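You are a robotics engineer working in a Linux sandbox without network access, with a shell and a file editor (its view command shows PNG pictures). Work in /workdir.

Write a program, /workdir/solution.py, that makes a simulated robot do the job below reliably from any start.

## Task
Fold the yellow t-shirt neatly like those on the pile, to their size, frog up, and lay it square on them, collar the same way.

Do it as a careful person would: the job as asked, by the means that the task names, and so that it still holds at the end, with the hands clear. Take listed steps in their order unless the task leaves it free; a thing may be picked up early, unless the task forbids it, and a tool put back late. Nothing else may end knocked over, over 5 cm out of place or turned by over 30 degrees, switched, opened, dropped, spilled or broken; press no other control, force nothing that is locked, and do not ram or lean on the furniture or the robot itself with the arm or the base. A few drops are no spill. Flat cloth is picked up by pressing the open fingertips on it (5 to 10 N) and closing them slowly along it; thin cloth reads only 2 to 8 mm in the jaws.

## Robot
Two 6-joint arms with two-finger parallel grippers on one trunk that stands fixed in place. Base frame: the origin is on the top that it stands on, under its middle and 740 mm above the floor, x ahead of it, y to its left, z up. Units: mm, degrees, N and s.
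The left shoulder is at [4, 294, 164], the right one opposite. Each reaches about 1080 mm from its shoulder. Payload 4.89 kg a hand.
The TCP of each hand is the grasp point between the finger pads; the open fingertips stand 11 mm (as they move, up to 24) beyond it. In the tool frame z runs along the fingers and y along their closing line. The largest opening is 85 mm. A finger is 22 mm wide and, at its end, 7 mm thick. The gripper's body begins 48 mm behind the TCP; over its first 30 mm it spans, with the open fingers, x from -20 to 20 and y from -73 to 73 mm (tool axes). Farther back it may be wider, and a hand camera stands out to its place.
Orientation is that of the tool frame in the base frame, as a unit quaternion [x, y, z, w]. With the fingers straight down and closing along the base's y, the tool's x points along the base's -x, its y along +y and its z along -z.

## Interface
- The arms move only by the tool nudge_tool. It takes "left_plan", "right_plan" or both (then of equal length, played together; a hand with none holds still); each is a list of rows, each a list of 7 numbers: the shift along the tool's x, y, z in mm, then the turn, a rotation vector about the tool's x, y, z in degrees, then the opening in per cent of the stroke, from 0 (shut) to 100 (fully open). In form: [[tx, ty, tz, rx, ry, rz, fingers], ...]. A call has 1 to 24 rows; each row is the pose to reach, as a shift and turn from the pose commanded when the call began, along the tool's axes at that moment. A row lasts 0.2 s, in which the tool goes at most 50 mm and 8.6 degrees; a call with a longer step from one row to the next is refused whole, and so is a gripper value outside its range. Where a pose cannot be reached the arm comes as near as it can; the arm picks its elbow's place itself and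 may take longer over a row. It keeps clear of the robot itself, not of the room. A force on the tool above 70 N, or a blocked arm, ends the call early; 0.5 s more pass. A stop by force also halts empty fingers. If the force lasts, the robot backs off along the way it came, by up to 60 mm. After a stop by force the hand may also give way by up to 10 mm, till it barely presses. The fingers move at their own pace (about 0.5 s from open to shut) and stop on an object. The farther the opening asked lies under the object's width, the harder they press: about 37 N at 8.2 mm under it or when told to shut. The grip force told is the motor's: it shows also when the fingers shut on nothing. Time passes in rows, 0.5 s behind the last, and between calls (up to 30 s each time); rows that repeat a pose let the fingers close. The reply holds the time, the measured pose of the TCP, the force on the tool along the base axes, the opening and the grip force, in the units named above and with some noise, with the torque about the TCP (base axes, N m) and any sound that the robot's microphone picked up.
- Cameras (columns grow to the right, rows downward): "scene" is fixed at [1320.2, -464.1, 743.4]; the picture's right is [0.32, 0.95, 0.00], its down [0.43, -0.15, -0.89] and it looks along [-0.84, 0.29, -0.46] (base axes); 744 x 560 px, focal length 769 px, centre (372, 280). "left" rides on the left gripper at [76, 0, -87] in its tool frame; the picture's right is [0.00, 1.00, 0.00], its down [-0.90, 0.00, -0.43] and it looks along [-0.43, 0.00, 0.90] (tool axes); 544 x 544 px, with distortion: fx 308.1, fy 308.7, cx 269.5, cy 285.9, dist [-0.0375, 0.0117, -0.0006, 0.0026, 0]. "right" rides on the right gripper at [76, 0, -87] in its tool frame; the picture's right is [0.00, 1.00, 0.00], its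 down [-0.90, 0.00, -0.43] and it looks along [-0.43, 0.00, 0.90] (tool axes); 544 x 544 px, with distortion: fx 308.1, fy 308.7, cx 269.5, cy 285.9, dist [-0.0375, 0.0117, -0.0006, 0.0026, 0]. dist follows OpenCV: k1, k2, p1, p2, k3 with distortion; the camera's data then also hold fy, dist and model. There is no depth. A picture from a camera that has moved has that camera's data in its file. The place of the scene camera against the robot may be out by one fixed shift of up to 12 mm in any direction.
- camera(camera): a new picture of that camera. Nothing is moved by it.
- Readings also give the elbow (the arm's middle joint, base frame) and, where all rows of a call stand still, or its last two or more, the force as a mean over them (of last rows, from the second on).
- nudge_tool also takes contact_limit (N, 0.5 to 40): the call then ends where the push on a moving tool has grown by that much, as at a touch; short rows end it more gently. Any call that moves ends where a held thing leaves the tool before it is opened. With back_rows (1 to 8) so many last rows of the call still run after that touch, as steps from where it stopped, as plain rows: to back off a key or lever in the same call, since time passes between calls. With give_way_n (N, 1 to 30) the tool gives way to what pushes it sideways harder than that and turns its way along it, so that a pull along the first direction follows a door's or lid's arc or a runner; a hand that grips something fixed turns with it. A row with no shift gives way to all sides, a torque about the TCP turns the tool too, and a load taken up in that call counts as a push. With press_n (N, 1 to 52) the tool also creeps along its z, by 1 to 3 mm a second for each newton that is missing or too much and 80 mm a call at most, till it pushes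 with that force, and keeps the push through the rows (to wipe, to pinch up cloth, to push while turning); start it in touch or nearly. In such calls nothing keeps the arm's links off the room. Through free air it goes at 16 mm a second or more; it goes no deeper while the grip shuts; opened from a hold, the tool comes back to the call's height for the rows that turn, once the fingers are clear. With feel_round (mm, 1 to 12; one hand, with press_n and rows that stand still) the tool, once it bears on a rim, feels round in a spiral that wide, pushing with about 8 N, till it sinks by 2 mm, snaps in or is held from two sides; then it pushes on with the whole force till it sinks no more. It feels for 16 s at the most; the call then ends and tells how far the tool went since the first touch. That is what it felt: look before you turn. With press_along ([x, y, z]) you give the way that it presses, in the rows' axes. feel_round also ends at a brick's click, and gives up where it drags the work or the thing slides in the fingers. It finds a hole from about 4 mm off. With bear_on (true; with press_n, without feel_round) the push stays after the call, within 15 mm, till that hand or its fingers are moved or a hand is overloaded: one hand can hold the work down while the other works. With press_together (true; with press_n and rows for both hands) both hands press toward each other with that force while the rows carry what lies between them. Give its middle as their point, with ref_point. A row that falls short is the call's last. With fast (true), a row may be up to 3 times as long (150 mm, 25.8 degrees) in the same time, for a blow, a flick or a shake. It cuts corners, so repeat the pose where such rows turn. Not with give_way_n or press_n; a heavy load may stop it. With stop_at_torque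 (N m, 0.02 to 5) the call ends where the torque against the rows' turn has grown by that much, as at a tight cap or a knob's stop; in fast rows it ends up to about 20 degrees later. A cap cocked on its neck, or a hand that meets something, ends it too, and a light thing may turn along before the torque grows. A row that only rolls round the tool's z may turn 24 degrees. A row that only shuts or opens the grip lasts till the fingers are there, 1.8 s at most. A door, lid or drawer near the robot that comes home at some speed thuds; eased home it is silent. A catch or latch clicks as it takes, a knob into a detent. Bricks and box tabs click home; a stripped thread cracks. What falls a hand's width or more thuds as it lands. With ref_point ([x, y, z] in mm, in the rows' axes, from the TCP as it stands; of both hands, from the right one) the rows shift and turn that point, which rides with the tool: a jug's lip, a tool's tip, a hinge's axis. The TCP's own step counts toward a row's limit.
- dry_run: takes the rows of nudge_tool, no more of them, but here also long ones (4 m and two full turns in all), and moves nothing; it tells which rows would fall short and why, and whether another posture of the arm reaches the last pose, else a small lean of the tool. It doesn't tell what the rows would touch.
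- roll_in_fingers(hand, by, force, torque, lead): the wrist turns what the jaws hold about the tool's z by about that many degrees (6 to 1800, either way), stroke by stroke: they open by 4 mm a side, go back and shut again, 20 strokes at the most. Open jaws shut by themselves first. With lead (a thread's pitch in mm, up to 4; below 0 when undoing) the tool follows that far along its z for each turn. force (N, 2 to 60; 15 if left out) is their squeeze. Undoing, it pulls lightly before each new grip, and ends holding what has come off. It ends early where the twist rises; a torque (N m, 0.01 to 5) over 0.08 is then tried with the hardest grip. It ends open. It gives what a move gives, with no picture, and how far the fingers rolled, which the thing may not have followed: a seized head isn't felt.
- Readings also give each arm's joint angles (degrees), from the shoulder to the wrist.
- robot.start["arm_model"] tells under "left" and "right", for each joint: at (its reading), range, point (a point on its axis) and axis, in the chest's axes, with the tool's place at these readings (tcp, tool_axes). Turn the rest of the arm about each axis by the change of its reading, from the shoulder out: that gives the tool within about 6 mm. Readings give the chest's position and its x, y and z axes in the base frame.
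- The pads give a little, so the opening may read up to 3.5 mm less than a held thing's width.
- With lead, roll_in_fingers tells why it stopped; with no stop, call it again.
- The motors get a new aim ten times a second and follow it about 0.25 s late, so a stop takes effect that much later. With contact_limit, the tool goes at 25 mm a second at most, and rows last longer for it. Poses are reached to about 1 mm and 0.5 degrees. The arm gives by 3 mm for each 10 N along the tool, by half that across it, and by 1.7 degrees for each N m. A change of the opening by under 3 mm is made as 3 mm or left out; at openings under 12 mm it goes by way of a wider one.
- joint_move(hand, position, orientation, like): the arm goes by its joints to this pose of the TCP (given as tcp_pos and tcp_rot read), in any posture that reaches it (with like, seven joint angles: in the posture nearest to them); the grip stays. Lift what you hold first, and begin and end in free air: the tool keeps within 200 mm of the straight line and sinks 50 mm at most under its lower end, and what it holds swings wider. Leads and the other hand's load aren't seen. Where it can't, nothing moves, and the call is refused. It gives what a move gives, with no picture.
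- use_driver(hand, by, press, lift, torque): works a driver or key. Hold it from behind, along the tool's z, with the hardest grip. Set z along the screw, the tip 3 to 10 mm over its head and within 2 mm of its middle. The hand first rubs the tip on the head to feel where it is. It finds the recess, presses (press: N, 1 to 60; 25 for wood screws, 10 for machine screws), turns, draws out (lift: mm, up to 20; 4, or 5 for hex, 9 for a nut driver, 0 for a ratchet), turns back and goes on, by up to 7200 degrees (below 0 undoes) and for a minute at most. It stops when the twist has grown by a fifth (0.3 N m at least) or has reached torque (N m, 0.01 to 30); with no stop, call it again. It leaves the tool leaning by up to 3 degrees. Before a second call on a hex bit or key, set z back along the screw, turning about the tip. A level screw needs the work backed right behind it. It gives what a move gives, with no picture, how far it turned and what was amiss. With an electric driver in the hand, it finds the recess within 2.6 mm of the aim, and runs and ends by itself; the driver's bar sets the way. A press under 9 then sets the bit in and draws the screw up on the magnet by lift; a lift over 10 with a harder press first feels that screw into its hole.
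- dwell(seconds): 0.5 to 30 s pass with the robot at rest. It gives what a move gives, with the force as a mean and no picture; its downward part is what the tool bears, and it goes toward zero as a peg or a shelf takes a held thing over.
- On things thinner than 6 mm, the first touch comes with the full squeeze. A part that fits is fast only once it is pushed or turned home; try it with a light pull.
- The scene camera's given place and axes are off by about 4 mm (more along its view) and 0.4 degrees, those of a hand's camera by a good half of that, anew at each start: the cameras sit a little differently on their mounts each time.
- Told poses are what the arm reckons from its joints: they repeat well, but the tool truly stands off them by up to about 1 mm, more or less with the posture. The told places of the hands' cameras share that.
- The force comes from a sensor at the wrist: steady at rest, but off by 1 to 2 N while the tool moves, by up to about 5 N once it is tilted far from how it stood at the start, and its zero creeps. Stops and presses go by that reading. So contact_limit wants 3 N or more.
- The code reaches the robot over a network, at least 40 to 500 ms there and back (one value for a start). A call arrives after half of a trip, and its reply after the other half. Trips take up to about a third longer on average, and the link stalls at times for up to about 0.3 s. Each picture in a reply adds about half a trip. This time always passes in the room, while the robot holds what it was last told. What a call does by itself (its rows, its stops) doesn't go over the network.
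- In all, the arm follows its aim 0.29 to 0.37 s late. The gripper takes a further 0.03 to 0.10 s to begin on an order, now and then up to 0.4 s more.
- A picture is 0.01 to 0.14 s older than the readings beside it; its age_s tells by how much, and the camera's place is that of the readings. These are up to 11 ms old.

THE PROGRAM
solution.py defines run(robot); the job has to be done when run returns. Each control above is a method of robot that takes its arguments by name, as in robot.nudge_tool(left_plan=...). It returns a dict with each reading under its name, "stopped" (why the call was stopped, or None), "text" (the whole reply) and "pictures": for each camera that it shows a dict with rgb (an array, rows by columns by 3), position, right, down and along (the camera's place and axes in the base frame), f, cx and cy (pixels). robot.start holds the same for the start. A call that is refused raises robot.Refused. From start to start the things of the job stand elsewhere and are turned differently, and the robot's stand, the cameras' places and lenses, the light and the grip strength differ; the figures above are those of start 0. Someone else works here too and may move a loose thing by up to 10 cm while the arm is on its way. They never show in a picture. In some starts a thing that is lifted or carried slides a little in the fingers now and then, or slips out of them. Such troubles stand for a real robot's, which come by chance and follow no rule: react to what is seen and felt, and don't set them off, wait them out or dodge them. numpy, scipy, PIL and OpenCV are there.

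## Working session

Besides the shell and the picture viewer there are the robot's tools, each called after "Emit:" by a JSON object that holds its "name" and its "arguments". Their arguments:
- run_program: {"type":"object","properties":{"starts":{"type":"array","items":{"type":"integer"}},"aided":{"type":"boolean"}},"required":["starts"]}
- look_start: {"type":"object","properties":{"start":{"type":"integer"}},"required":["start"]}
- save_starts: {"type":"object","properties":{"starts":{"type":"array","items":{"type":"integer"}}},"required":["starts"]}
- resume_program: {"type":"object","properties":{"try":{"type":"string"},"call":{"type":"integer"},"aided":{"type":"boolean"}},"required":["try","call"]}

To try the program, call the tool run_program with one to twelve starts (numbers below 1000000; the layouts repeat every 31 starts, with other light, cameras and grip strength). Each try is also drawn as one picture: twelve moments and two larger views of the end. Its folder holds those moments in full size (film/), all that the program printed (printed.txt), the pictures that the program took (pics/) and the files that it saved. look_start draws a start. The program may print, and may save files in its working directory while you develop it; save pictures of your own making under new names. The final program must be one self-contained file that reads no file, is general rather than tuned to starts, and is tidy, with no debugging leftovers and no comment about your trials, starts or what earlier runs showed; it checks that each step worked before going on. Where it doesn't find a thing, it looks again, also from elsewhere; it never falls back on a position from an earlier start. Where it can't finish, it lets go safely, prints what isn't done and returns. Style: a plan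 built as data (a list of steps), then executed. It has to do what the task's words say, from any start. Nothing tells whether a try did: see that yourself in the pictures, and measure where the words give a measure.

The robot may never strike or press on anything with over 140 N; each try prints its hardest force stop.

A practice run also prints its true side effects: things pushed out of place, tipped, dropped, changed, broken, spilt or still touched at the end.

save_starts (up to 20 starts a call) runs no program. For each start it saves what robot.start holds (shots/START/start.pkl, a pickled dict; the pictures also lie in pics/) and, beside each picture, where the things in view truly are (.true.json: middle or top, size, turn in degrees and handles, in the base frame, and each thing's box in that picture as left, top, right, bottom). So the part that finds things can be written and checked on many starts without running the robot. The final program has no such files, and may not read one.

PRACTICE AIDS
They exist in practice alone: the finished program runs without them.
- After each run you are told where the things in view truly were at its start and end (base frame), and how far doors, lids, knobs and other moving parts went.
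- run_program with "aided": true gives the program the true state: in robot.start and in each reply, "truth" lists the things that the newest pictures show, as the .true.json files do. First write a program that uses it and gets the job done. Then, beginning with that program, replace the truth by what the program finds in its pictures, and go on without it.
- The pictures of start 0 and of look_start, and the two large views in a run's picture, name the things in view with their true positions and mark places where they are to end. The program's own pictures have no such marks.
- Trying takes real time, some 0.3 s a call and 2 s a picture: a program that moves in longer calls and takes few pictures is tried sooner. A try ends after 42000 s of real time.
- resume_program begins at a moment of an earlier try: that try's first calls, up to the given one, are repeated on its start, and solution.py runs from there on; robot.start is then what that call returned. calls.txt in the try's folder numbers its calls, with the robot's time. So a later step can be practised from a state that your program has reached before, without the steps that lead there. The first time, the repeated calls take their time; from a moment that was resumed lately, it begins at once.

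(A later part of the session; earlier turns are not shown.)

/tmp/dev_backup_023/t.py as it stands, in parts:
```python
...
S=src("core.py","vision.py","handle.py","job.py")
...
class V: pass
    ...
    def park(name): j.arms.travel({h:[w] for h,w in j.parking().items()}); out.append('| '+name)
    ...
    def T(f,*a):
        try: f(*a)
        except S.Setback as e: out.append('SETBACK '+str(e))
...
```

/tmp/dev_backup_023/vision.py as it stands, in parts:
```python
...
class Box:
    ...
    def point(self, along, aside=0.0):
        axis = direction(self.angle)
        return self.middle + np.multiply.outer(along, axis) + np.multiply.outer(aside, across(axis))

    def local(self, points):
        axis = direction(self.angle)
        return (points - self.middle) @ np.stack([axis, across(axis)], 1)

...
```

```bash
cd /workdir && sed -n 283,312p dev/job.py; echo ------; cat dev/plan.py dev/devwrap.py dev/main_plain.py dev/t.py dev/smoke.py dev/fake.py
```

```text
                             900 + out - 0.4 * along, along + 0.55 * out - 400 * (out < 110)).argmax()] for out in (-aside, aside)]

    def lay_by_shoulders(self, body):
        tips = self.upper_tips(body, cuffs=False)
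        self.lay_by_top(tips, body.middle, body.local(np.mean(tips, 0))[0] + body.length / 2 - 14)

    def lay_by_hem(self, hem):
        """Lays the shirt out by its hem, which lets the shoulders and sleeves fall straight."""
        places = self.places(across(unit(hem[1] - hem[0])))
        self.lay_by_two(hem, ((middle - 216 * toward, -toward, turn) for middle, toward, turn in places), 425, 255)

    def corners_toward(self, angle):
        """The shirt's two outermost corners on one side, with the cloth to the left of their line."""
        rim = outline(self.on_table())
        return [rim[(rim @ direction(angle + turn)).argmax()] for turn in (-45, 45)]

    def next_move(self):
        """The move that brings the shirt, as it lies now, nearest to lying flat, and what to take it by."""
        if self.laid:
            return "off", self.lay_by_one, self.single_grips()
        if 0 < len(self.moves) < 9 and self.moves != ["off"] and self.moves[-2:] != ["dropped"] * 2:
            last, twice = self.moves[-1], self.moves[-2:] == self.moves[-1:] * 2
            body, off = find_body(self.shirt)
            hem = find_hem(self.view, self.shirt) if last != "one" else None
            ends = farthest_pair(self.on_table())
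            note("body", body, "off %.0f" % off, "hem", hem, "ends", ends, "face up", self.face_up())
            if last == "shoulders":
                trailing = self.corners_toward(heading(-self.travel))
                hem = trailing if 240 < np.linalg.norm(trailing[0] - trailing[1]) < 330 else hem
            elif body and body.length > 370 and off < 20:
------


# ---------------------------------------------------------------- the plan

@dataclass
class Step:
    """Something to do, how to see that it is done, how often to try, and whether the shirt still lies fit for another try.

    A step that is only done at need is left out when the last look shows it done already."""
    name: str
    act: Callable
    done: Callable
    tries: int = 1
    fit_to_retry: Callable = lambda job: True
    at_need: bool = False


PLAN = [
    Step("find the pile", Job.survey, Job.knows_pile, 2),
    Step("spread the shirt face down", Job.spread, Job.lies_flat, 30, lambda job: job.misses < 7),
    Step("fold in the first side", Job.fold_first_side, Job.first_side_folded, 3, Job.in_place),
    Step("fold in the second side", Job.fold_second_side, Job.both_sides_folded, 3, Job.in_place),
    Step("fold the hem up to the shoulders", Job.fold_half, Job.halved, 3, Job.in_place),
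    Step("turn the shirt over onto the pile", Job.lay_on_pile, Job.on_pile, 3, lambda job: not job.laid and job.halved()),
    Step("smooth and square it on the pile", Job.smooth, Job.lies_neat, 5, Job.worth_stroking, at_need=True),
]
START_OVER_AT = 1
LAST_START, TIME_LIMIT = 520.0, 750.0       # seconds


def carry_out(job, step):
    """Tries a step until a fresh look shows it done."""
    if step.at_need and step.done(job):
        return True
    for _ in range(step.tries):
        note("STEP", step.name)
        try:
            step.act(job)
            job.look()
        except Setback as setback:
            note("setback", setback)
            job.let_go()
            job.look()
        if step.done(job):
            return True
        if job.arms.time() > TIME_LIMIT or not step.fit_to_retry(job):
            break
    return False


def execute(job):
    """Goes through the plan, and spreads the shirt anew if a fold turns out badly; returns the steps that are not done."""
    index = 0
    try:
        while index < len(PLAN):
            if carry_out(job, PLAN[index]):
                index += 1
            elif index > START_OVER_AT and job.arms.time() < LAST_START:
                index = START_OVER_AT
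            else:
                break
    except Setback as setback:
        print("Stopped: %s." % setback)
        job.let_go()
    return PLAN[index:]


def run(robot):
    left = execute(Job(robot))
    print("Not done: %s." % "; ".join(step.name for step in left) if left else "The shirt lies folded on the pile.")


import time, json
np.set_printoptions(precision=1, suppress=True, linewidth=200)
def note(*a):
    with open('log.txt','a') as f: print(*a,file=f)
class Logged:
    def __init__(s,robot): s.r=robot; s.start=robot.start; s.Refused=robot.Refused; s.n=0; s.t=robot.start.get('t',0)
    def nudge_tool(s,**kw):
        t0=time.time(); s.n+=1
        try: o=s.r.nudge_tool(**kw)
        except s.Refused as e: note(f'#{s.n} REFUSED',e,time.time()-t0); raise
        hs=[h for h in HANDS if h+'_plan' in kw]
        note(f"#{s.n} t={o['t']:.1f} (+{o['t']-s.t:.1f}) real={time.time()-t0:.0f} rows={len(kw[hs[0]+'_plan'])}",{k:v for k,v in kw.items() if not k.endswith('plan')} or '',o['stopped'] or '',*re.findall('.*out of reach.*',o['text']))
        s.t=o['t']
        for h in hs:
            ax=Rotation.from_quat(o[h+'_tcp_rot']).as_matrix(); y,l=yaw_and_lean(ax)
            note(f"      {h} tip {np.array(o[h+'_tcp_pos'])+TIP*ax[:,2]} yaw {y:.0f} lean {l} F {o[h+'_force']} w {o[h+'_gripper_width']} gf {o[h+'_finger_force']}")
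        return o
    def dwell(s,**kw):
        s.n+=1; note(f'#{s.n} dwell'); return s.r.dwell(**kw)
    def camera(s,**kw):
        s.n+=1; o=s.r.camera(**kw)
        tr=[x for x in o.get('truth',[]) or [] if x['name']=='yellow t-shirt']
        note(f"#{s.n} pic {kw['camera']}",json.dumps({k:v for k,v in tr[0].items() if k in('own_corners','lies_open','neck','top_z','centre','corners')}|{'pile':[x['centre'][:2]+[x['yaw']] for x in o['truth'] if x['name'].startswith('folded')]}) if tr else '')
        return o
_carry=carry_out
def carry_out(job,step):
    r=_carry(job,step)
    if not r: note('FAILED',step.name,job.arms.time())
    elif step is PLAN[-1]: note('SUCCESS',job.arms.time())
    return r
_run=run
def run(robot):
    note('wall',time.time())
    _run(Logged(robot))
    note('wall',time.time())
import sys; sys.path.insert(0,'/workdir/dev')
from fake import *
from why import why
np.set_printoptions(precision=0,suppress=True,linewidth=250)
S=src("core.py","vision.py","handle.py","job.py")
out=[]; V_='-v' in sys.argv; args=[a for a in sys.argv[1:] if a.isdigit()]
S.note=lambda *a: out.append(' '.join(map(str,a)))
def play(self,plan,**o):
    rows,room,c=plan
    if room<0: out.append('ROOM %.0f %s %s'%(room,o,{h:r[-1,:4] for h,r in rows.items()})+(why(S,rows,self.space) if V_ else ''))
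    if '-l' in sys.argv: out.append('\n   '+' '.join(f'{h[0]}{r[-1]}' for h,r in rows.items()))
    e=self.send(rows,**o)
    if e: out.append('STOP '+e)
S.Arms.play=play
oa=S.assign
def assign(*a):
    r=oa(*a); out.append('r%.0f'%r[0])
    if r[0]<0 and V_:
        out.append(why(S,S.choose_leans(S.refine(r[2])[0],a[3])[0],a[3]))
    return r
S.assign=assign
opl=S.pinch_lean
def pl(*a):
    r=opl(*a)
    if r>10: out.append('L%.0f'%r)
    return r
S.pinch_lean=pl
orf=S.Job.reach_for
def rf(*a):
    r=orf(*a)
    if len(r[0])==1: out.append('near' if r[0][0]==a[0].near else 'FAR')
    return r
S.Job.reach_for=rf
class V: pass
for n,(p,sh,edge) in layouts().items():
    if p is None or (args and str(n) not in args): continue
    out.clear(); f=Fake(n); j=S.Job(f); t0=time.time()
    j.arms.move({h:[S.eye_over((400,240*S.SIDE[h]),560)] for h in S.HANDS})
    j.pile=S.Box(np.array(p[:2],float),p[2],214,182); j.side=np.sign(p[1]); j.edge=edge; j.arms.space.side[j.near]+=70
    if j.side<0: j.arms.space.front=788
    def park(name): j.arms.travel({h:[w] for h,w in j.parking().items()}); out.append('| '+name)
    pf=j.place_for; last=[]
    def place(*a):
        r=pf(*a); last[:]=r[0],S.heading(r[1]); return r
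    j.place_for=place
    full=lambda b: S.paint(S.shirt_points(b,np.r_[S.SHIRT,S.SHIRT[::-1]*[1,-1]]))
    def T(f,*a):
        try: f(*a)
        except S.Setback as e: out.append('SETBACK '+str(e))
    park('one'); j.shirt=S.paint(np.array(sh['corners'])[:,:2]); rim=S.outline(j.shirt)
    T(j.lay_by_one,j.single_grips())
    park('ends'); b=S.Box(last[0],last[1],0,0); j.shirt=S.paint(b.point(np.array([-195,-100,215,-100]),np.array([0,80,0,-80])))
    T(j.lay_by_ends,S.farthest_pair(j.shirt))
    def pose():
        a,b=[j.arms.pose[h].tip[:2] for h in S.HANDS]; return (a+b)/2,j.travel
    hem=lambda b:[b.point(-b.length/2,151),b.point(-b.length/2,-151)]
    short=lambda b:S.paint(b.point(np.array([-165,100,135,175,175,135,100,-165]),np.array([151,151,230,230,-230,-230,-151,-151])))
    b=S.Box(last[0],last[1],330,302); up=(n%2==1)!=('-u' in sys.argv); late='-late' in sys.argv
    j.face_up=lambda:up
    if late: j.shirt=short(b)
    else:
        m=1 if '-m' in sys.argv else -1
        j.shirt=S.paint(b.point(np.array([175,175,-40,-45,-160,-150,-70,175]),m*np.array([235,-235,-70,-100,-90,30,150,235])))
        park('sleeves'); T(j.lay_by_sleeves,S.sleeve_tips(j.shirt,j.travel)); m,t=pose(); up=False
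        b=S.Box(m-t*(165+12),S.heading(t),330,302); j.shirt=short(b); out.append('->%.0f'%b.angle)
    for k in range(5):
        park('hem'); T(j.lay_by_hem,hem(b)); m,t=pose(); b=S.Box(m-t*228,S.heading(-t),428,302); j.shirt=full(b); out.append('->%.0f'%b.angle)
        if up:
            park('top'); T(j.lay_by_shoulders,b); m,t=pose(); up=False
            b=S.Box(m-t*(365-214),S.heading(t),428,302); j.shirt=full(b); out.append('->%.0f'%b.angle)
        elif abs(S.wrap(b.angle-j.folding_heading()))<45: break
    park('SIDES %s %.0f'%(b.middle,b.angle))
    j.body=b; j.shirt=full(b); T(j.fold_side,1); park(''); T(j.fold_side,-1); park('half')
    j.shirt=S.paint(S.Box(b.middle,b.angle,420,180).corners()); T(j.fold_half); park('pile')
    j.shirt=S.paint(S.Box(b.point(92.),b.angle,240,180).corners()); j.arms.width=lambda h:6.
    T(j.lay_on_pile); park('uncurl'); j.offsets=lambda:[-5.,0.,0.]; j.curled=lambda:True
    T(j.smooth); j.curled=lambda:False
    for o in ([-20.,0.,0.],[25.,0.,0.],[0.,5.,-20.]): park('drag'); j.offsets=lambda:o; T(j.smooth)
    park('off'); j.shirt=None; j.laid=True; del j.face_up; T(j.spread); park('')
    print(n,np.array(p),edge,'t=%.0f'%(f.o['t']),' '.join(o for o in out if not o.startswith(('span','strip','packet','take','face','place','hem sides','MOVE','lags','stroke'))),flush=True)
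import sys; sys.path.insert(0,'/workdir/dev')
from fake import *
np.set_printoptions(precision=1,suppress=True,linewidth=250)
os.chdir('/tmp'); 
if os.path.exists('log.txt'): os.remove('log.txt')
run=sys.argv[1]; files=sys.argv[2:] or ["core.py","vision.py","handle.py","job.py","plan.py","devwrap.py","main.py"]
S=src(*files)
seq=[g for g in sorted(glob.glob(f'/workdir/runs/{run}/pics/*.png')) if not os.path.basename(g).startswith('000')]
seq+=seq[-2:]*30
f=Fake(int(run.split('start')[1])%31)
def camera(camera):
    g=seq.pop(0); print('PIC',camera,g); assert camera in g
    return {'pictures':{camera:load(g)}}
f.camera=camera
S.Arms.width=lambda s,h:max(6.,float(s.reading[h+'_gripper_width']))
t=time.process_time(); S.run(f); print('cpu',time.process_time()-t)
import sys; sys.path.insert(0,'/workdir/dev')
from ld import *
import numpy as np, cv2
from scipy.spatial.transform import Rotation as Rot
class Refused(Exception): pass
class Fake:
    Refused=Refused
    def __init__(s,n):
        s.start=pickle.load(open(f'/workdir/shots/{n}/start.pkl','rb')); s.o=dict(s.start); s.o['t']=0.; s.o['stopped']=None; s.o['text']=''; s.trace=[]
    def nudge_tool(s,**kw):
        o=dict(s.o)
        for h in ('left','right'):
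            if h+'_plan' not in kw: continue
            P=np.array(kw[h+'_plan']); assert 1<=len(P)<=24
            Q=np.r_[np.zeros((1,6)),P[:,:6]]
            d=np.linalg.norm(np.diff(Q[:,:3],axis=0),axis=1); R=Rot.from_rotvec(Q[:,3:],degrees=True); a=np.degrees((R[:-1].inv()*R[1:]).magnitude())
            if d.max()>50 or a.max()>8.6: raise Refused(f'step {d.max():.1f} {a.max():.1f}')
            R0=Rot.from_quat(o[h+'_tcp_rot'])
            o[h+'_tcp_pos']=list(np.array(o[h+'_tcp_pos'])+R0.apply(P[-1,:3])); o[h+'_tcp_rot']=list((R0*R[-1]).as_quat())
            o[h+'_gripper_width']=max(3.,P[-1,6]*.85); n=len(P)
        o['t']+=0.2*n+0.7; s.o=o; return o
    def dwell(s,seconds): return s.o
    def camera(s,camera): return {'pictures':{camera:None}}
def layouts():
    L={}
    known={0:(307,285,214),1:(163,-189,1),21:(286,-324,-31),22:(323,-313,-31),24:(254,-268,8),6:(284,313,202)}
    for n in range(31):
        T=[t for g in glob.glob(f'/workdir/shots/{n}/pics/*.true.json') for t in json.load(open(g))['things']]
        p=[t for t in T if t['name'].startswith('folded')]; sh=[t for t in T if t['name']=='yellow t-shirt']
        p=(*p[0]['centre'][:2],p[0]['yaw']+90) if p else known.get(n)
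        B=n in (1,2,12,15,16,17,21,22,24,29,30)
        edge=700 if B or n in(27,28) else 545 if n in(7,20,26) else 600 if n==5 else 643
        L[n]=(p,sh[0] if sh else None,edge)
    return L
if __name__=='__main__':
    for n,(p,s,e) in layouts().items(): print(n,p,s and s['centre'],e)
```

```bash
cd /workdir && cat dev/vision.py dev/handle.py
```

```text
# ---------------------------------------------------------------- vision

SHIRT_LENGTH, SHIRT_WIDTH = 428.0, 302.0
FOLDED_LENGTH, FOLDED_WIDTH = 214.0, 182.0
FROG_TO_MIDDLE, FROG_SLANT, FROG_AREA = (46.0, -3.0), 1.5, 5900.0
PILE_HEIGHT = 42.0
# half the outline of the spread shirt, up from the hem and out from the middle
SHIRT = np.array([[0, 151], [110, 151], [232, 152], [225, 180], [303, 243], [380, 132], [428, 52]], float)
PX = 2.0
ORIGIN = np.array([-20.0, -540.0])
GRID = ORIGIN + PX * np.stack(np.meshgrid(np.arange(410), np.arange(540), indexing="ij"), -1)


def sample(image, points, outside=0.0):
    return ndimage.map_coordinates(image.astype(float), np.moveaxis((points - ORIGIN) / PX, -1, 0),
                                   order=1, cval=outside)


def paint(polygon):
    mask = np.zeros(GRID.shape[:2], np.uint8)
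    cv2.fillPoly(mask, [np.round((polygon - ORIGIN) / PX)[:, ::-1].astype(np.int32)], 1)
    return mask > 0


def area(mask):
    return mask.sum() * PX ** 2


def grow(mask, mm):
    return cv2.distanceTransform((~mask).astype(np.uint8), cv2.DIST_L2, 5) <= mm / PX


def pieces(mask, least):
    """The connected parts of a mask that cover at least so many square millimetres, largest first."""
    labels, _ = ndimage.label(mask)
    areas = np.bincount(labels.ravel())[1:] * PX ** 2
    return [labels == i + 1 for i in np.argsort(-areas) if areas[i] >= least]


class TopView:
    """A hand camera's picture laid out on a level plane, with the colours taken relative to the table's."""

    def __init__(self, picture, height):
        self.picture, self.eye, self.height = picture, np.array(picture["position"], float), height
        rgb, self.seen = self.pixels(GRID)
        middle = rgb[self.seen & (np.abs(GRID[..., 0] - 330) < 200) & (np.abs(GRID[..., 1]) < 480)]
        blueness = middle[:, 2] / middle.sum(1)
        self.colour = rgb / np.median(middle[blueness > np.percentile(blueness, 85) - 0.04], axis=0)
        red, green, blue = cv2.GaussianBlur(self.colour, (0, 0), 0.7).transpose(2, 0, 1)
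        yellow = (blue < 0.7 * green) & (green > 0.76 * red) & (green - blue > 0.14)
        self.frog = self.seen & (green > 1.2 * red) & (green > 1.25 * blue) & (green > 0.3)
        self.water = self.seen & (green > 1.25 * red) & (blue > 1.2 * red) & (green > 0.4) & grow(yellow, 25)
        cloth = self.seen & (yellow | self.frog | self.water | grow(self.frog, 30) & (green > 1.2 * red)) & (GRID[..., 0] > 10) & (np.abs(GRID[..., 1]) < 530)
        self.cloth = ndimage.binary_fill_holes(ndimage.binary_closing(ndimage.binary_opening(cloth), iterations=2))

    def pixels(self, points):
        """The colours at a grid of places on the plane, and which of them the picture shows."""
        camera = self.picture
        rays = np.dstack([points, np.full(points.shape[:2], self.height)]) - self.eye
        depth = np.maximum(rays @ camera["along"], 1.0)
        u, v = rays @ camera["right"] / depth, rays @ camera["down"] / depth
        k1, k2, p1, p2, k3 = camera.get("dist", np.zeros(5))
        r = np.minimum(u * u + v * v, 2)
        gain = 1 + r * (k1 + r * (k2 + r * k3))
        column = camera["f"] * (u * gain + 2 * p1 * u * v + p2 * (r + 2 * u * u)) + camera["cx"]
        row = camera.get("fy", camera["f"]) * (v * gain + p1 * (r + 2 * v * v) + 2 * p2 * u * v) + camera["cy"]
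        image = np.asarray(camera["rgb"], np.float32)
        fingers = (v > 0.55) | (v > 0.125) & (np.abs(u) > 0.3) & (np.abs(u) < 0.3 + 1.6 * v)
        seen = (r < 2) & (row > 1) & (column > 1) & (column < image.shape[1] - 2) & ~fingers
        return cv2.remap(image, column.astype(np.float32), row.astype(np.float32), cv2.INTER_LINEAR) + 1, seen

    def shifted(self, points, height):
        """Where points that stand at another height show in this view."""
        return self.eye[:2] + (points - self.eye[:2]) * (self.eye[2] - self.height) / (self.eye[2] - height)

    def shows_all_of(self, mask):
        return bool(self.seen[grow(mask, 5)].all())

    def add(self, other):
        """Fills in from another view what this one does not show."""
        for name in ("cloth", "frog", "water", "seen"):
            setattr(self, name, getattr(self, name) | getattr(other, name) & ~ndimage.binary_erosion(self.seen, iterations=3))

    def far_edge(self):
        """How far ahead the bare table reaches."""
        bare = self.seen & ~grow(self.cloth, 25) & (np.abs(GRID[..., 1]) < 440)
        shade = np.log(cv2.GaussianBlur(self.colour, (0, 0), 1.0) + 0.02)
        step = np.abs(shade[6:] - shade[:-6]).max(-1) > 0.13
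        both = bare[6:] & bare[:-6]
        edge = ((step & both).sum(1) > 0.65 * both.sum(1)) & (both.sum(1) > 25) & (GRID[3:-3, 0, 0] > 420)
        return float(GRID[3:-3, 0, 0][edge][0]) + 5 if edge.any() else float(GRID[bare][:, 0].max())

    def shows_floor_beyond(self, edge):
        beyond = self.seen & (GRID[..., 0] > edge + 20) & (np.abs(GRID[..., 1]) < 300)
        return beyond.any() and np.median(self.colour[beyond]) < 0.8


@dataclass
class Box:
    """A rectangle: its middle, the heading of its collar end, and its size along and across that."""
    middle: np.ndarray
    angle: float
    length: float
    width: float

    def point(self, along, aside=0.0):
        axis = direction(self.angle)
        return self.middle + np.multiply.outer(along, axis) + np.multiply.outer(aside, across(axis))

    def local(self, points):
        axis = direction(self.angle)
        return (points - self.middle) @ np.stack([axis, across(axis)], 1)

    def corners(self, margin=0.0):
        return self.point(np.array([1, 1, -1, -1]) * (self.length / 2 + margin),
                          np.array([1, -1, -1, 1]) * (self.width / 2 + margin))

    def distance(self, points):
        over = np.abs(self.local(points)) - [self.length / 2, self.width / 2]
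        return np.linalg.norm(np.maximum(over, 0), axis=-1) + np.minimum(over.max(-1), 0)


def outline(mask):
    contours, _ = cv2.findContours(mask.astype(np.uint8), cv2.RETR_EXTERNAL, cv2.CHAIN_APPROX_NONE)
    return ORIGIN + PX * max(contours, key=len)[:, 0, ::-1]


def depth_map(mask):
    """How far each place lies inside a mask (mm; below zero outside)."""
    return PX * (ndimage.distance_transform_edt(mask) - ndimage.distance_transform_edt(~mask))


def least_box(mask, angle):
    """The least rectangle round a mask, with its collar end near this heading."""
    rim = outline(mask)
    middle, _, turn = cv2.minAreaRect(rim.astype(np.float32))
    box = Box(np.array(middle), angle + wrap(turn - angle, 90), 0.0, 0.0)
    return Box(box.middle, box.angle, *np.ptp(box.local(rim), axis=0))


def box_around(frog, angle):
    """The folded shirt with this heading whose frog lies at this place."""
    return Box(Box(frog, angle, 0.0, 0.0).point(*FROG_TO_MIDDLE), angle, FOLDED_LENGTH, FOLDED_WIDTH)


def find_prints(view):
    """For each whole frog on its water, the folded shirt that it would belong to, and how much of its rim shows there."""
    found = []
    for frog in pieces(ndimage.binary_opening(view.frog, iterations=2), 3500):
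        waters = [water for water in pieces(view.water & grow(frog, 26), 1100) if (water & grow(frog, 6)).any()]
        if waters and view.shows_all_of(frog | waters[0]):
            middle = GRID[frog].mean(0)
            box = box_around(middle, heading(middle - GRID[waters[0]].mean(0)) - FROG_SLANT)
            corners = box.corners()
            rim = corners + np.linspace(0, 1, 12)[:, None, None] * (np.roll(corners, 1, 0) - corners)
            found.append((box, (np.abs(sample(depth_map(view.cloth), rim)) < 12).mean()))
    return found


def find_pile(picture):
    prints = [entry for entry in find_prints(TopView(picture, PILE_HEIGHT)) if entry[1] > 0.5]
    return max(prints, key=lambda entry: entry[1])[0] if prints else None


def frogs_on(view, pile):
    return [frog for frog in pieces(ndimage.binary_opening(view.frog, iterations=2), 3500) if pile.distance(GRID[frog].mean(0)) < 0]


def find_laid(view, pile):
    """The folded shirt that the one whole frog on the pile belongs to; its water may be hidden."""
    frogs = frogs_on(view, pile)
    if len(frogs) != 1 or area(frogs[0]) > 1.35 * FROG_AREA:
        return None
    prints = [box for box, _ in find_prints(view) if pile.distance(box.middle) < 0]
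    return box_around(GRID[frogs[0]].mean(0), prints[0].angle if len(prints) == 1 else pile.angle)


def footing(inside, spots, closing):
    """How far inside the cloth both open fingers stand."""
    half = (OPENING + FINGER) / 2 * direction(closing).T
    return np.minimum(sample(inside, spots + half), sample(inside, spots - half))


def tip_grip(mask, tip):
    """The spot nearest to a tip of the cloth where both fingers find cloth, and the heading of their closing line."""
    points = GRID[mask]
    pointing = heading(tip - points[np.linalg.norm(points - tip, axis=1) < 60].mean(0))
    depth, shift, turn = (part.ravel() for part in np.meshgrid(np.arange(16, 60, 2), np.arange(-12, 13, 2), [90, 65, 115, 0]))
    spots = tip - np.outer(depth, direction(pointing)) + np.outer(shift, direction(pointing + 90))
    lacking = np.maximum(4.5 - footing(depth_map(mask), spots, pointing + turn), 0)
    best = (np.hypot(depth, shift) + np.abs(turn - 90) / 8 + 10 * lacking).argmin()
    return spots[best], pointing + turn[best]


def spaced(points, gap, count):
    """The first few of these points that keep a gap between them."""
    kept = []
    while len(points) and len(kept) < count:
        kept.append(points[0])
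        points = points[np.linalg.norm(points - points[0], axis=1) > gap]
    return kept


def first_footing(mask, outside, inward, least):
    """The first place on the way in from outside that lies at least so far inside the cloth."""
    places = outside + np.outer(np.arange(0, 200), inward)
    return places[np.minimum(sample(depth_map(mask), places), least).argmax()]


def stitching(view, edge):
    """How clearly a dark line runs along a piece of the outline, a hem's width inside it."""
    dips = []
    for part in np.array_split(edge[8:-8], 7):
        along = np.linalg.svd(part - part.mean(0))[2][0]
        along *= np.sign(along @ (part[-1] - part[0]))
        strip = part.mean(0) + np.arange(-18, 19)[:, None, None] * along + np.arange(0, 24)[:, None] * across(along)
        shade = np.log(view.pixels(strip)[0][..., :2].mean(axis=(0, 2)))
        dips.append((np.minimum(shade[:-8], shade[8:]) - shade[4:-4])[4:].max())
    return float(np.median(dips))


def find_hem(view, mask):
    """The two ends of a straight, stitched edge of a hem's length; the cloth lies to the left of their line."""
    rim = outline(mask)
    count = len(rim)
    back, ahead = (np.roll(rim, k, 0) - rim for k in (10, -10))
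    bend = wrap(np.degrees(np.arctan2(ahead[:, 1], ahead[:, 0]) - np.arctan2(-back[:, 1], -back[:, 0])))
    corners = np.flatnonzero((bend > 40) & (bend + np.arange(count) * 1e-6 == ndimage.maximum_filter1d(
        bend + np.arange(count) * 1e-6, 21, mode="wrap")))
    found = []
    for i, j in itertools.permutations(corners, 2):
        edge, chord = np.roll(rim, -i, 0)[:(j - i) % count + 1], rim[j] - rim[i]
        if 248 < np.linalg.norm(chord) < 330 and np.abs((edge - rim[i]) @ across(unit(chord))).max() < 22:
            found.append((stitching(view, edge), rim[i], rim[j]))
    found = sorted((entry for entry in found if entry[0] > 0.04), key=lambda entry: -entry[0])
    return found[0][1:] if found else None


def farthest_pair(mask):
    rim = outline(mask)
    i, j = np.unravel_index(np.linalg.norm(rim[:, None] - rim, axis=-1).argmax(), (len(rim), len(rim)))
    return rim[i], rim[j]


def sleeve_tips(mask, travel):
    """For a shirt that was laid down by a sleeve and a hem corner: the free sleeve, the held one, and that corner."""
    rim = outline(mask)
    held = [rim[(rim @ (0.6 * travel + sign * across(travel))).argmax()] for sign in (1, -1)]
    scores = np.linalg.norm(rim - np.array(held)[:, None], axis=-1) - 1.5 * rim @ travel
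    which, free = np.unravel_index(scores.argmax(), scores.shape)
    return rim[free], held[which], held[1 - which]


def roughness(view, box, along, aside):
    """How sharp the edges of light and shade are in a part of a box."""
    places = box.point(*np.meshgrid(np.arange(*along), np.arange(*aside)))
    shade = cv2.GaussianBlur(np.log(view.pixels(places)[0][..., :2].mean(-1)), (0, 0), 1.5)
    return float(np.percentile(np.hypot(*np.gradient(shade)), 96))


def shirt_points(body, points):
    """Places on a shirt's body, given as in SHIRT."""
    return body.point(*((points / [SHIRT_LENGTH, SHIRT_WIDTH] - [0.5, 0]) * [body.length, body.width]).T)


def find_body(mask):
    """The shirt's body where its hem and both sides show, and how far its shoulders are off their places."""
    rim, inside = outline(mask), depth_map(mask)
    steps = np.linspace(0, 1, 12)[:, None]
    lines = [a + steps * np.subtract(b, a) for a, b in (((0, 10), (0, 120)), ((30, 151), (190, 151)), ((385, 124), (422, 62)))]
    hem, sides, shoulders = (np.r_[line, line * [1, -1]] for line in lines)

    def misfit(numbers, points):
        return sample(inside, shirt_points(Box(numbers[:2], *numbers[2:]), points), -30)

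    guesses = []
    for angle in range(0, 360, 4):
        a, b = (rim[(rim @ direction(angle + turn)).argmax()] for turn in (135, -135))
        width, axis = np.linalg.norm(a - b), across(unit(b - a))
        if 230 < width < 330:
            guesses.append(np.r_[(a + b + axis * SHIRT_LENGTH) / 2, heading(axis), SHIRT_LENGTH, max(width, 280)])
    if not guesses:
        return None, np.inf
    probes = np.r_[hem, sides, shoulders]
    guess = min(guesses, key=lambda numbers: np.minimum(np.abs(misfit(numbers, probes)), 25).mean())
    fit = optimize.least_squares(lambda numbers: np.r_[misfit(numbers, probes), (numbers[3] - SHIRT_LENGTH) / 4],
                                 guess, loss="soft_l1", f_scale=3.0, max_nfev=40).x
    if np.abs(misfit(fit, np.r_[hem, sides])).mean() > 7 or fit[3] < 270 or not 265 < fit[4] < 335:
        return None, np.inf
    return Box(fit[:2], *fit[2:]), np.abs(misfit(fit, shoulders)).reshape(2, -1).mean(1).max()


def aimed_at_collar(body, mask):
    """A body turned about its hem so that its middle line runs between the two tips of the collar; None unless both show."""
    rim = outline(mask)
    along, aside = body.local(rim).T
    left, right = (rim[np.where((sign * aside > 15) & (sign * aside < 90), along + 0.1 * sign * aside, 0).argmax()] for sign in (1, -1))
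    if not 88 < np.linalg.norm(left - right) < 120:
        return None
    hem = body.point(-body.length / 2)
    axis = unit((left + right) / 2 - hem)
    return replace(body, middle=hem + axis * body.length / 2, angle=heading(axis))


# ---------------------------------------------------------------- handling cloth

PRESS = 7.0
PINCH_LEAN = 20.0         # a hand that leans farther gathers the cloth badly
UNROLL_LEAN = 34.0        # a hand that leans farther over the pile drags the shirt along
RELEASE_LEAN = 58.0       # the hand leans this far to lay a turned-over edge down flat


@dataclass
class Grip:
    """One hand's part in a carry: where it pinches, the heading of its closing line, and where it goes from there.

    The yaws of the route count from the yaw of the pinch."""
    spot: np.ndarray
    closing: float
    route: list = ()
    top: float = 7.0
    opening: float = OPENING
    lean: tuple = (0.0, 0.0)

    def path(self, yaw):
        """Two waypoints down to the cloth, then the route."""
        down = [Way(at(self.spot, self.top + rise), yaw, self.opening, self.lean, 45.0, self.opening > 0) for rise in (60, 0)]
        return down + [replace(way, yaw=way.yaw + yaw) for way in self.route]


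def edge_grip(mask, outside, inward, least=4.5, tilt=5.0, opening=OPENING, top=5.0):
    """A grip across the edge that is met on the way in from outside, and the place of the cloth under its inner finger."""
    outer = first_footing(mask, outside, inward, least)
    inner = outer + inward * (opening + FINGER)
    return Grip((outer + inner) / 2, heading(inward), (), top, opening, -tilt * inward), inner


def assign(grips, idle, hands, space):
    """Picks the hands and yaws that suit these grips best; returns the arms' room, those hands and the paths of both."""
    options = []
    for order in itertools.permutations(hands, len(grips)):
        for yaws in itertools.product(*([wrap(grip.closing - 90), wrap(grip.closing + 90)] for grip in grips)):
            paths = {hand: grip.path(yaw) for hand, grip, yaw in zip(order, grips, yaws)}
            count = len(paths[order[0]])
            paths = {hand: paths.get(hand, [idle[hand]] * count) for hand in HANDS}
            poses, cost = choose_leans(refine(paths)[0], space)
            options.append((cost + 0.5 * max(np.abs(yaws)), poses, order, paths))
    _, poses, order, paths = min(options, key=lambda option: option[0])
    return room_along(poses, space).min(), order, paths


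def pinch_lean(paths, space):
    """How far the hands must lean to get down to the cloth."""
    poses = choose_leans(refine({hand: path[:2] for hand, path in paths.items()})[0], space)[0]
    return max(path[1].level * np.linalg.norm(poses[hand][-1, 5:] - path[1].lean) for hand, path in paths.items())


def span_between(grips):
    """The length of cloth that is left between two pinches."""
    line = grips[0].spot - grips[1].spot
    return np.linalg.norm(line) - sum(grip.opening / 4 * abs(direction(grip.closing) @ unit(line)) for grip in grips)


def together(grips, route):
    """Two grips that keep the cloth between them taut while their middle follows a route."""
    angle, span = heading(grips[0].spot - grips[1].spot), span_between(grips)
    return [replace(grip, route=[replace(way, tip=way.tip + at(direction(angle + way.yaw), 0) * sign * span / 2) for way in route])
            for grip, sign in zip(grips, (1, -1))]


def hoisting(start, end, height, turn, clear):
    """The route that lifts cloth straight up to a clear height and hangs it up, turned, over another place."""
    return [Way(at(start, clear), 0.0, 0.0)] + [
        Way(at(start + share * (end - start), clear + (height - clear) * min(1.6 * share, 1)), share * turn, 0.0)
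        for share in (0.3, 0.65, 1.0)]


def releasing(end, rest, travel, turn, lean):
    """The route that puts a pinch down at this height, opens it and draws the fingers out along the way it travelled."""
    away = end + travel * (10 + 0.75 * lean)
    return [Way(at(end, rest), turn, 0.0, travel * lean), Way(at(end, rest), turn, 26.0, travel * lean),
            Way(at(away, rest + 20), turn, 26.0, travel * lean), Way(at(away, rest + 75), turn, 26.0, travel * lean * 0.6)]


def laying(start, end, travel, length, turn, drag, clear=110.0):
    """The route that hangs cloth of this length up, lays it down so that it trails behind a place, and lets go."""
    first = end - travel * (length + drag)
    return hoisting(start, first, length + 25, turn, clear) + [
        Way(at(first + travel * 45, length - 20), turn, 0.0),
        Way(at(end - travel * 55, 40), turn, 0.0)] + releasing(end, 5.0, travel, turn, 0.0)


def folding(grip, end, rest):
    """The route that folds a pinched spot over to a place and lets it go at this height."""
    radius, inward = np.linalg.norm(end - grip.spot) / 2, unit(end - grip.spot)
    route = [Way(at(grip.spot + inward * radius * far, radius * high + rest * far / 2 + 4), 0.0, 0.0,
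                 inward * RELEASE_LEAN * part + np.multiply(grip.lean, 1 - part))
             for far, high, part in ((0.3, 0.7, 0.25), (1.0, 0.85, 0.6), (1.7, 0.5, 0.9))]
    return route + releasing(end, rest, inward, 0.0, RELEASE_LEAN)


def drawing(grip, shift):
    """A folding grip that first draws the whole shirt along by a shift; the lift itself takes up part of that."""
    lifted = Way(at(grip.spot + shift - 20 * unit(shift), 60), 0.0, 0.0, grip.lean, speed=20)
    return replace(grip, route=[lifted] + [replace(way, tip=way.tip + at(shift, 0)) for way in grip.route[1:]])


def sweeping(start, end, height):
    """The route that brushes down what stands up between two places, with the fingers trailing."""
    lean = 0.6 * RELEASE_LEAN * unit(end - start)
    return [Way(at(place, height + rise), 0.0, 26.0, lean, speed=speed)
            for place, rise, speed in ((start, 50, ROW_MM), (start, 0, ROW_MM), (end, 0, 30), (end, 65, ROW_MM))]


def turning_over(start, inward, length, flap, foot, travel):
    """The route that hangs a folded shirt up by its open end, stands its fold on the pile and lays it down from there.

    The opened fingers then go on low, and the trailing one unrolls the flap that they held."""
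    turn = wrap(heading(travel) - heading(inward))
    lifted, hung = start + inward * length * 0.8, length + PILE_HEIGHT
    route = [Way(at(start + inward * 15, 45), 0.0, 0.0, speed=25),
             Way(at(start + inward * 55, length * 0.75), 0.0, 0.0, speed=30),
             Way(at(lifted, hung + 35), 0.0, 0.0, speed=30),
             Way(at((lifted + foot) / 2, hung + 45), turn / 2, 0.0, speed=32),
             Way(at(foot - travel * 10, hung + 35), turn, 0.0, speed=22),
             Way(at(foot, hung + 2), turn, 0.0, speed=15)]
    down = [(0.35 * length, 0.8 * length + 4, 0, 25), (0.75 * length, 0.42 * length + 9, 0, 25), (length, 15, 0, 20),
            (length + 10, 15, 34, 20), (length + flap + 40, 12, 34, 17), (length + flap + 44, 80, 34, 30)]
    return route + [Way(at(foot + travel * far, PILE_HEIGHT + high), turn, opening, slack=UNROLL_LEAN if high < 20 else MOST_LEAN,
                        speed=speed) for far, high, opening, speed in down]


def stroking(start, end, height, closing):
    """The grip that strokes from one place to another with the shut fingers."""
    return Grip(start, closing, [Way(at(end, height), 0.0, 0.0, speed=12), Way(at(end, height + 70), 0.0, 0.0, speed=25)], height, 0.0)
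```

```bash
cd /workdir && python3 - <<'EOF'
s=open('dev/t.py').read()
old="""    j.body=b; j.shirt=full(b); T(j.fold_side,1); park(''); T(j.fold_side,-1); park('half')"""
new="""    j.body=b; j.shirt=full(b); T(j.fold_first_side)
    if 'PULL' in out: b=S.replace(b,middle=b.point(0.,45.)); j.body=b
    j.shirt=full(b)&(b.local(S.GRID)[...,1]<91); park(''); T(j.fold_second_side); park('half')"""
assert old in s
s=s.replace(old,new)
s=s.replace("T(j.lay_on_pile); park('uncurl')","T(j.lay_on_pile); park('uncurl')")
s=s.replace("'lags','stroke')","'lags','stroke','choice strain 0')")
open('dev/t.py','w').write(s)
EOF
(python3 dev/t.py 26 7 20 5 0 1 2 3 4 6 8 9 10 11 12 13 > /tmp/t1.txt 2>&1 &) ; python3 dev/t.py 14 15 16 17 18 19 21 22 23 24 25 27 28 29 30 > /tmp/t2.txt 2>&1; sleep 20; cat /tmp/t1.txt /tmp/t2.txt
```

```text
0 [307 285 214] 643 t=227 | one r10 near | ends r13 | sleeves r9 ROOM -4 {} {'left': array([145., 195., 360., 105.]), 'right': array([ 155., -215.,  360.,   94.])} ->0 | hem r11 ->-0 | SIDES [422. -10.] -0 r15 r9 |  r15 | half r18 | pile r8 | uncurl r11 r11 | drag r12 r12 | drag r10 r10 | drag r14 r14 | off r12 FAR | 
1 [ 163 -189    1] 700 t=223 | one r10 near | ends r9 | sleeves r8 ->180 | hem r12 ->175 | SIDES [408.  50.] 175 r15 r9 |  r15 | half r10 | pile r-20 choice strain 17 r-17 choice strain 14 r-20 choice strain 17 r-12 choice strain 9 r-20 choice strain 17 r-20 choice strain 17 r4 | uncurl r15 r15 | drag r17 r17 | drag r7 r7 | drag r6 r6 | off r7 near | 
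3 [342. 301. 160.] 643 t=221 | one r10 near | ends r13 | sleeves r9 ->0 | hem r11 ->-0 | SIDES [417. -30.] -0 r15 r15 |  r15 | half r18 | pile r-2 ROOM -2 {} {'left': array([ 238.,  409.,  122., -110.]), 'right': array([193., 285., 122.,  70.])} | uncurl r10 r10 ROOM -6 {'most': 21} {'left': array([413., 301., 396.,   0.]), 'right': array([ 491., -150.,  541.,    0.])} | drag r11 r11 | drag r13 r13 | drag r12 r12 | off r13 FAR | 
4 [309. 293. 162.] 643 t=226 | one r9 near | ends r13 | sleeves r10 ROOM -0 {'most': 21} {'left': array([ 581., -210.,    7.,  -55.]), 'right': array([284.,  73.,   7., -40.])} ->0 | hem r11 ->-0 | SIDES [412.   0.] -0 r15 r9 |  r15 | half r18 | pile r-13 choice strain 10 r-19 choice strain 16 r-7 choice strain 4 r-19 choice strain 16 r5 | uncurl r10 r10 | drag r9 r9 | drag r13 r13 | drag r12 r12 | off r11 FAR | 
5 [372. 277. 175.] 600 t=217 | one r10 near | ends r12 | sleeves r9 ->-10 | hem r14 ->-10 | SIDES [382. -30.] -10 r15 r10 |  r15 | half r15 | pile r10 | uncurl r21 r21 | drag r14 r14 | drag r14 r14 | drag r14 r14 | off r8 FAR | 
6 [284 313 202] 643 t=226 | one r10 near | ends r13 | sleeves r10 ->0 | hem r10 ->-0 | SIDES [412.   0.] -0 r15 r9 |  r15 | half r18 | pile r-13 choice strain 10 r-19 choice strain 16 r3 | uncurl r8 r8 | drag r13 r13 | drag r11 r11 | drag r12 r12 | off r19 FAR | 
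7 [212. 213. 155.] 545 t=225 | one r10 near | ends r12 | sleeves r10 ->0 | hem r6 L15 ->-0 | SIDES [337. -80.] -0 r2 L25 choice strain 5 PULL r9 ROOM -1 {'most': 21} {'right': array([ 491., -150.,  541.,    0.]), 'left': array([341., 270., 396.,   0.])} |  r10 | half r11 | pile r-22 r-30 r-7 choice strain 4 r-27 r6 | uncurl r8 r8 | drag r8 r8 | drag r12 r12 | drag r11 r11 | off r10 near | 
8 [374. 317. 198.] 643 t=221 | one r10 near | ends r13 | sleeves r10 ->0 | hem r11 ->-0 | SIDES [412. -20.] -0 r15 r9 |  r15 | half r18 | pile r12 | uncurl r13 r13 | drag r13 r13 | drag r14 r14 | drag r11 r11 | off r9 FAR | 
9 [462. 187. 180.] 643 t=215 | one r10 near | ends r8 | sleeves r13 ->-10 | hem r11 L15 ->-10 | SIDES [ 422. -160.] -10 r0 L35 choice strain 15 PULL r10 |  r13 | half r11 | pile r16 | uncurl r24 r24 | drag r14 r14 | drag r14 r14 | drag r14 r14 | off r7 FAR | 
10 [424. 325. 199.] 643 t=221 | one r10 near | ends r11 | sleeves r10 ->0 | hem r9 ->-0 | SIDES [422. -20.] -0 r15 r9 |  r15 | half r18 | pile r10 | uncurl r11 r11 | drag r13 r13 | drag r12 r12 | drag r12 r12 | off r19 FAR | 
11 [403. 326. 196.] 643 t=218 | one r10 near | ends r11 | sleeves r13 ->0 | hem r9 ->-0 | SIDES [412. -20.] -0 r15 r9 |  r15 | half r18 | pile r11 | uncurl r13 r13 | drag r13 r13 | drag r13 r13 | drag r10 r10 | off r20 FAR | 
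12 [ 313. -224.   24.] 700 t=221 | one r10 near | ends r10 | sleeves r11 ->170 | hem r15 ->170 | SIDES [388. 110.] 170 r15 r16 |  r15 | half r9 | pile r-6 L15 choice strain 3 r3 L15 | uncurl r12 r12 | drag r12 r12 | drag r13 r13 | drag r9 r9 | off r11 FAR | 
14 [403. 187. 174.] 643 t=218 | one r10 near | ends r14 | sleeves r7 ->-5 | hem r13 ->-5 | SIDES [ 427. -120.] -5 r10 r9 |  r10 | half r14 | pile r17 | uncurl r17 r17 | drag r14 r14 | drag r14 r14 | drag r14 r14 | off r7 FAR | 
15 [ 285. -206.   27.] 700 t=222 | one r10 near | ends r8 | sleeves r9 ->170 | hem r11 ->170 | SIDES [383. 140.] 170 r14 r10 |  r14 | half r9 | pile r4 L15 | uncurl r12 r12 | drag r12 r12 | drag r13 r13 | drag r11 r11 | off r12 FAR | 
16 [ 216. -214.  -23.] 700 t=231 | one r10 near | ends r20 | sleeves r11 ->180 | hem r11 ->-175 | SIDES [433.  40.] -175 r15 r22 |  r15 | half r17 | pile r6 ROOM -1 {} {'left': array([ 366., -206.,  122., -113.]), 'right': array([ 315., -328.,  122.,   67.])} | uncurl r11 r11 | drag r13 r13 | drag r5 r10 near r7 FAR | drag r1 r14 FAR r9 FAR | off r3 L15 FAR | 
18 [415. 320. 193.] 643 t=220 | one r10 near | ends r13 | sleeves r10 ->0 | hem r9 ->-0 | SIDES [412. -30.] -0 r15 r9 |  r15 | half r18 | pile r10 | uncurl r10 r10 | drag r13 r13 | drag r12 r12 | drag r10 r10 | off r11 FAR | 
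19 [380. 233. 160.] 643 t=217 | one r10 near | ends r8 | sleeves r9 ->0 | hem r8 ->-0 | SIDES [412. -90.] -0 r15 r10 |  r15 | half r18 | pile r12 | uncurl r12 r12 | drag r13 r13 | drag r13 r13 | drag r12 r12 | off r10 FAR | 
21 [ 286 -324  -31] 700 t=229 | one r10 near | ends r17 | sleeves r12 ->180 | hem r11 ->180 | SIDES [413.  40.] 180 r15 r9 |  r15 | half r18 | pile r0 ROOM -0 {} {'left': array([ 436., -337.,  122., -121.]), 'right': array([ 368., -450.,  122.,   59.])} | uncurl r1 r33 FAR r14 FAR | drag r-7 r50 FAR r10 FAR | drag r4 r19 FAR r10 FAR | drag r5 r21 FAR r8 FAR | off r29 FAR | 
22 [ 323 -313  -31] 700 t=232 | one r10 near | ends r15 | sleeves r22 ->175 | hem r9 ->180 | SIDES [418.  70.] 180 r15 r9 |  r15 | half r10 | pile r-1 ROOM -1 {} {'left': array([ 473., -326.,  122., -121.]), 'right': array([ 405., -439.,  122.,   59.])} | uncurl r14 r14 | drag r2 r51 FAR r17 FAR | drag r10 r10 | drag r12 r12 | off r10 FAR | 
23 [294. 189. 184.] 643 t=216 | one r10 near | ends r9 | sleeves r10 ->0 | hem r12 ->-0 | SIDES [427. -90.] -0 r9 r16 |  r9 | half r12 | pile r9 | uncurl r13 r13 | drag r14 r14 | drag r14 r14 | drag r14 r14 | off r9 FAR | 
24 [ 254 -268    8] 700 t=223 | one r10 near | ends r10 | sleeves r15 ->175 | hem r11 ->-170 | SIDES [433.  20.] -170 r15 r21 |  r15 | half r12 | pile r-0 ROOM -1 {} {'left': array([ 378., -184.,  122.,  -82.]), 'right': array([ 397., -314.,  122.,   98.])} | uncurl r18 r18 | drag r10 r10 | drag r5 r8 FAR r15 FAR | drag r8 r8 | off r16 FAR | 
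25 [398. 250. 175.] 643 t=212 | one r10 near | ends r10 | sleeves r8 ->-5 | hem r12 ->-5 | SIDES [422. -60.] -5 r14 r13 |  r14 | half r16 | pile r12 | uncurl r22 r22 | drag r14 r14 | drag r14 r14 | drag r14 r14 | off r3 FAR | 
27 [417. 209. 167.] 700 t=215 | one r10 near | ends r18 | sleeves r11 ->-5 | hem r10 ->-5 | SIDES [ 432. -110.] -5 r15 r11 |  r15 | half r8 | pile r17 | uncurl r10 r10 | drag r13 r13 | drag r13 r13 | drag r13 r13 | off r10 FAR | 
28 [435. 227. 163.] 700 t=226 | one r10 near | ends r14 | sleeves r10 ->90 | hem r12 ->-5 | SIDES [447. -90.] -5 r15 r9 |  r15 | half r14 | pile r17 | uncurl r11 r11 | drag r13 r13 | drag r13 r13 | drag r12 r12 | off r9 FAR | 
29 [ 281. -239.   -3.] 700 t=220 | one r10 near | ends r16 | sleeves r10 ->175 | hem r11 ->175 | SIDES [408. 120.] 175 r15 r13 |  r15 | half r8 | pile r9 | uncurl r13 r13 | drag r14 r14 | drag r10 r10 | drag r11 r11 | off r10 FAR | 
```

```bash
cd /workdir && for d in runs/0{19,20,21,22,23}_start*; do s=${d##*start}; l=$((s%31)); case $l in 26|20|2|13|17|30|7|9) echo "$d L$l $(grep -m1 '^pile' $d/log.txt | cut -c1-150) | $(grep -E 'SUCCESS|FAILED' $d/log.txt | tr '\n' ';' | cut -c1-200)";; esac; done; ls runs | tail -40 | tr '\n' ' '
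```

```text
runs/019_start100 L7 pile Box(middle=array([218.2, 209.5]), angle=153.4597226645816, length=214.0, width=182.0) edge 547.0 Space(side={'left': 550.0, 'right': 620.0}, fron | 
runs/019_start102 L9 pile Box(middle=array([465.3, 186.8]), angle=177.61484863017242, length=214.0, width=182.0) edge 643.0 Space(side={'left': 550.0, 'right': 620.0}, fro | 
runs/019_start113 L20 pile Box(middle=array([269.6, 255.2]), angle=-163.54455345652437, length=214.0, width=182.0) edge 543.0 Space(side={'left': 550.0, 'right': 620.0}, fr | 
runs/019_start95 L2 pile Box(middle=array([ 315.6, -326.6]), angle=-17.483007621164077, length=214.0, width=182.0) edge 701.0 Space(side={'left': 620.0, 'right': 550.0},  | 
runs/020_start131 L7 pile Box(middle=array([215.3, 211.5]), angle=153.81523863993377, length=214.0, width=182.0) edge 541.0 Space(side={'left': 550.0, 'right': 620.0}, fro | 
runs/020_start133 L9 pile Box(middle=array([464. , 187.9]), angle=-180.76845917732467, length=214.0, width=182.0) edge 645.0 Space(side={'left': 550.0, 'right': 620.0}, fr | 
runs/020_start150 L26 pile Box(middle=array([331.2, 172.4]), angle=-157.20179497500425, length=214.0, width=182.0) edge 545.0 Space(side={'left': 550.0, 'right': 620.0}, fr | 
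runs/021_start133 L9 pile Box(middle=array([463.9, 187.9]), angle=-180.75690557952052, length=214.0, width=182.0) edge 645.0 Space(side={'left': 550.0, 'right': 620.0}, fr | 
runs/022_start157 L2 pile Box(middle=array([ 313.4, -331.7]), angle=-16.83947100781654, length=214.0, width=182.0) edge 703.0 Space(side={'left': 620.0, 'right': 550.0}, f | FAILED fold the hem up to the shoulders 187.8;FAILED fold the hem up to the shoulders 393.8;
runs/022_start162 L7 pile Box(middle=array([217.3, 211.9]), angle=153.5381301091714, length=214.0, width=182.0) edge 541.0 Space(side={'left': 550.0, 'right': 620.0}, fron | 
runs/022_start164 L9 pile Box(middle=array([461.5, 190.6]), angle=178.08206409721274, length=214.0, width=182.0) edge 641.0 Space(side={'left': 550.0, 'right': 620.0}, fro | SUCCESS 213.9;
runs/022_start172 L17 pile Box(middle=array([ 273.6, -217.6]), angle=11.899420938331907, length=214.0, width=182.0) edge 705.0 Space(side={'left': 620.0, 'right': 550.0}, f | SUCCESS 203.7;SUCCESS 446.4;
runs/022_start181 L26 pile Box(middle=array([329.5, 172.2]), angle=-157.2508370090031, length=214.0, width=182.0) edge 541.0 Space(side={'left': 550.0, 'right': 620.0}, fro | FAILED fold in the second side 176.5;
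runs/022_start185 L30 pile Box(middle=array([ 282.6, -316.7]), angle=20.810060794774824, length=214.0, width=182.0) edge 707.0 Space(side={'left': 620.0, 'right': 550.0}, f | SUCCESS 251.7;SUCCESS 504.3;
runs/023_start188 L2 pile Box(middle=array([ 313.6, -334.9]), angle=-17.36000219331467, length=214.0, width=182.0) edge 703.0 Space(side={'left': 620.0, 'right': 550.0}, f | FAILED smooth and square it on the pile 362.4;
runs/023_start193 L7 pile Box(middle=array([218.2, 217.1]), angle=153.3209513569283, length=214.0, width=182.0) edge 545.0 Space(side={'left': 550.0, 'right': 620.0}, fron | SUCCESS 223.8;
runs/023_start203 L17 pile Box(middle=array([ 273.8, -219.3]), angle=12.554587352870497, length=214.0, width=182.0) edge 701.0 Space(side={'left': 620.0, 'right': 550.0}, f | SUCCESS 223.2;SUCCESS 458.5;
runs/023_start206 L20 pile Box(middle=array([270.5, 254. ]), angle=-162.7819751785513, length=214.0, width=182.0) edge 545.0 Space(side={'left': 550.0, 'right': 620.0}, fro | SUCCESS 232.7;
runs/023_start212 L26 pile Box(middle=array([336.4, 172.6]), angle=-157.9902370340013, length=214.0, width=182.0) edge 545.0 Space(side={'left': 550.0, 'right': 620.0}, fro | FAILED fold in the second side 205.0;FAILED fold in the second side 414.3;
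runs/023_start216 L30 pile Box(middle=array([ 274. , -315.2]), angle=20.95977301913149, length=214.0, width=182.0) edge 699.0 Space(side={'left': 620.0, 'right': 550.0}, fr | SUCCESS 274.8;
020_start124 020_start125 020_start127 020_start128 020_start130 020_start131 020_start133 020_start136 020_start140 020_start145 020_start146 020_start150 021_start124 021_start130 021_start133 021_start140 022_start156 022_start157 022_start158 022_start160 022_start162 022_start164 022_start170 022_start172 022_start176 022_start181 022_start183 022_start185 023_start187 023_start188 023_start189 023_start190 023_start191 023_start192 023_start193 023_start202 023_start203 023_start206 023_start212 023_start216 
```

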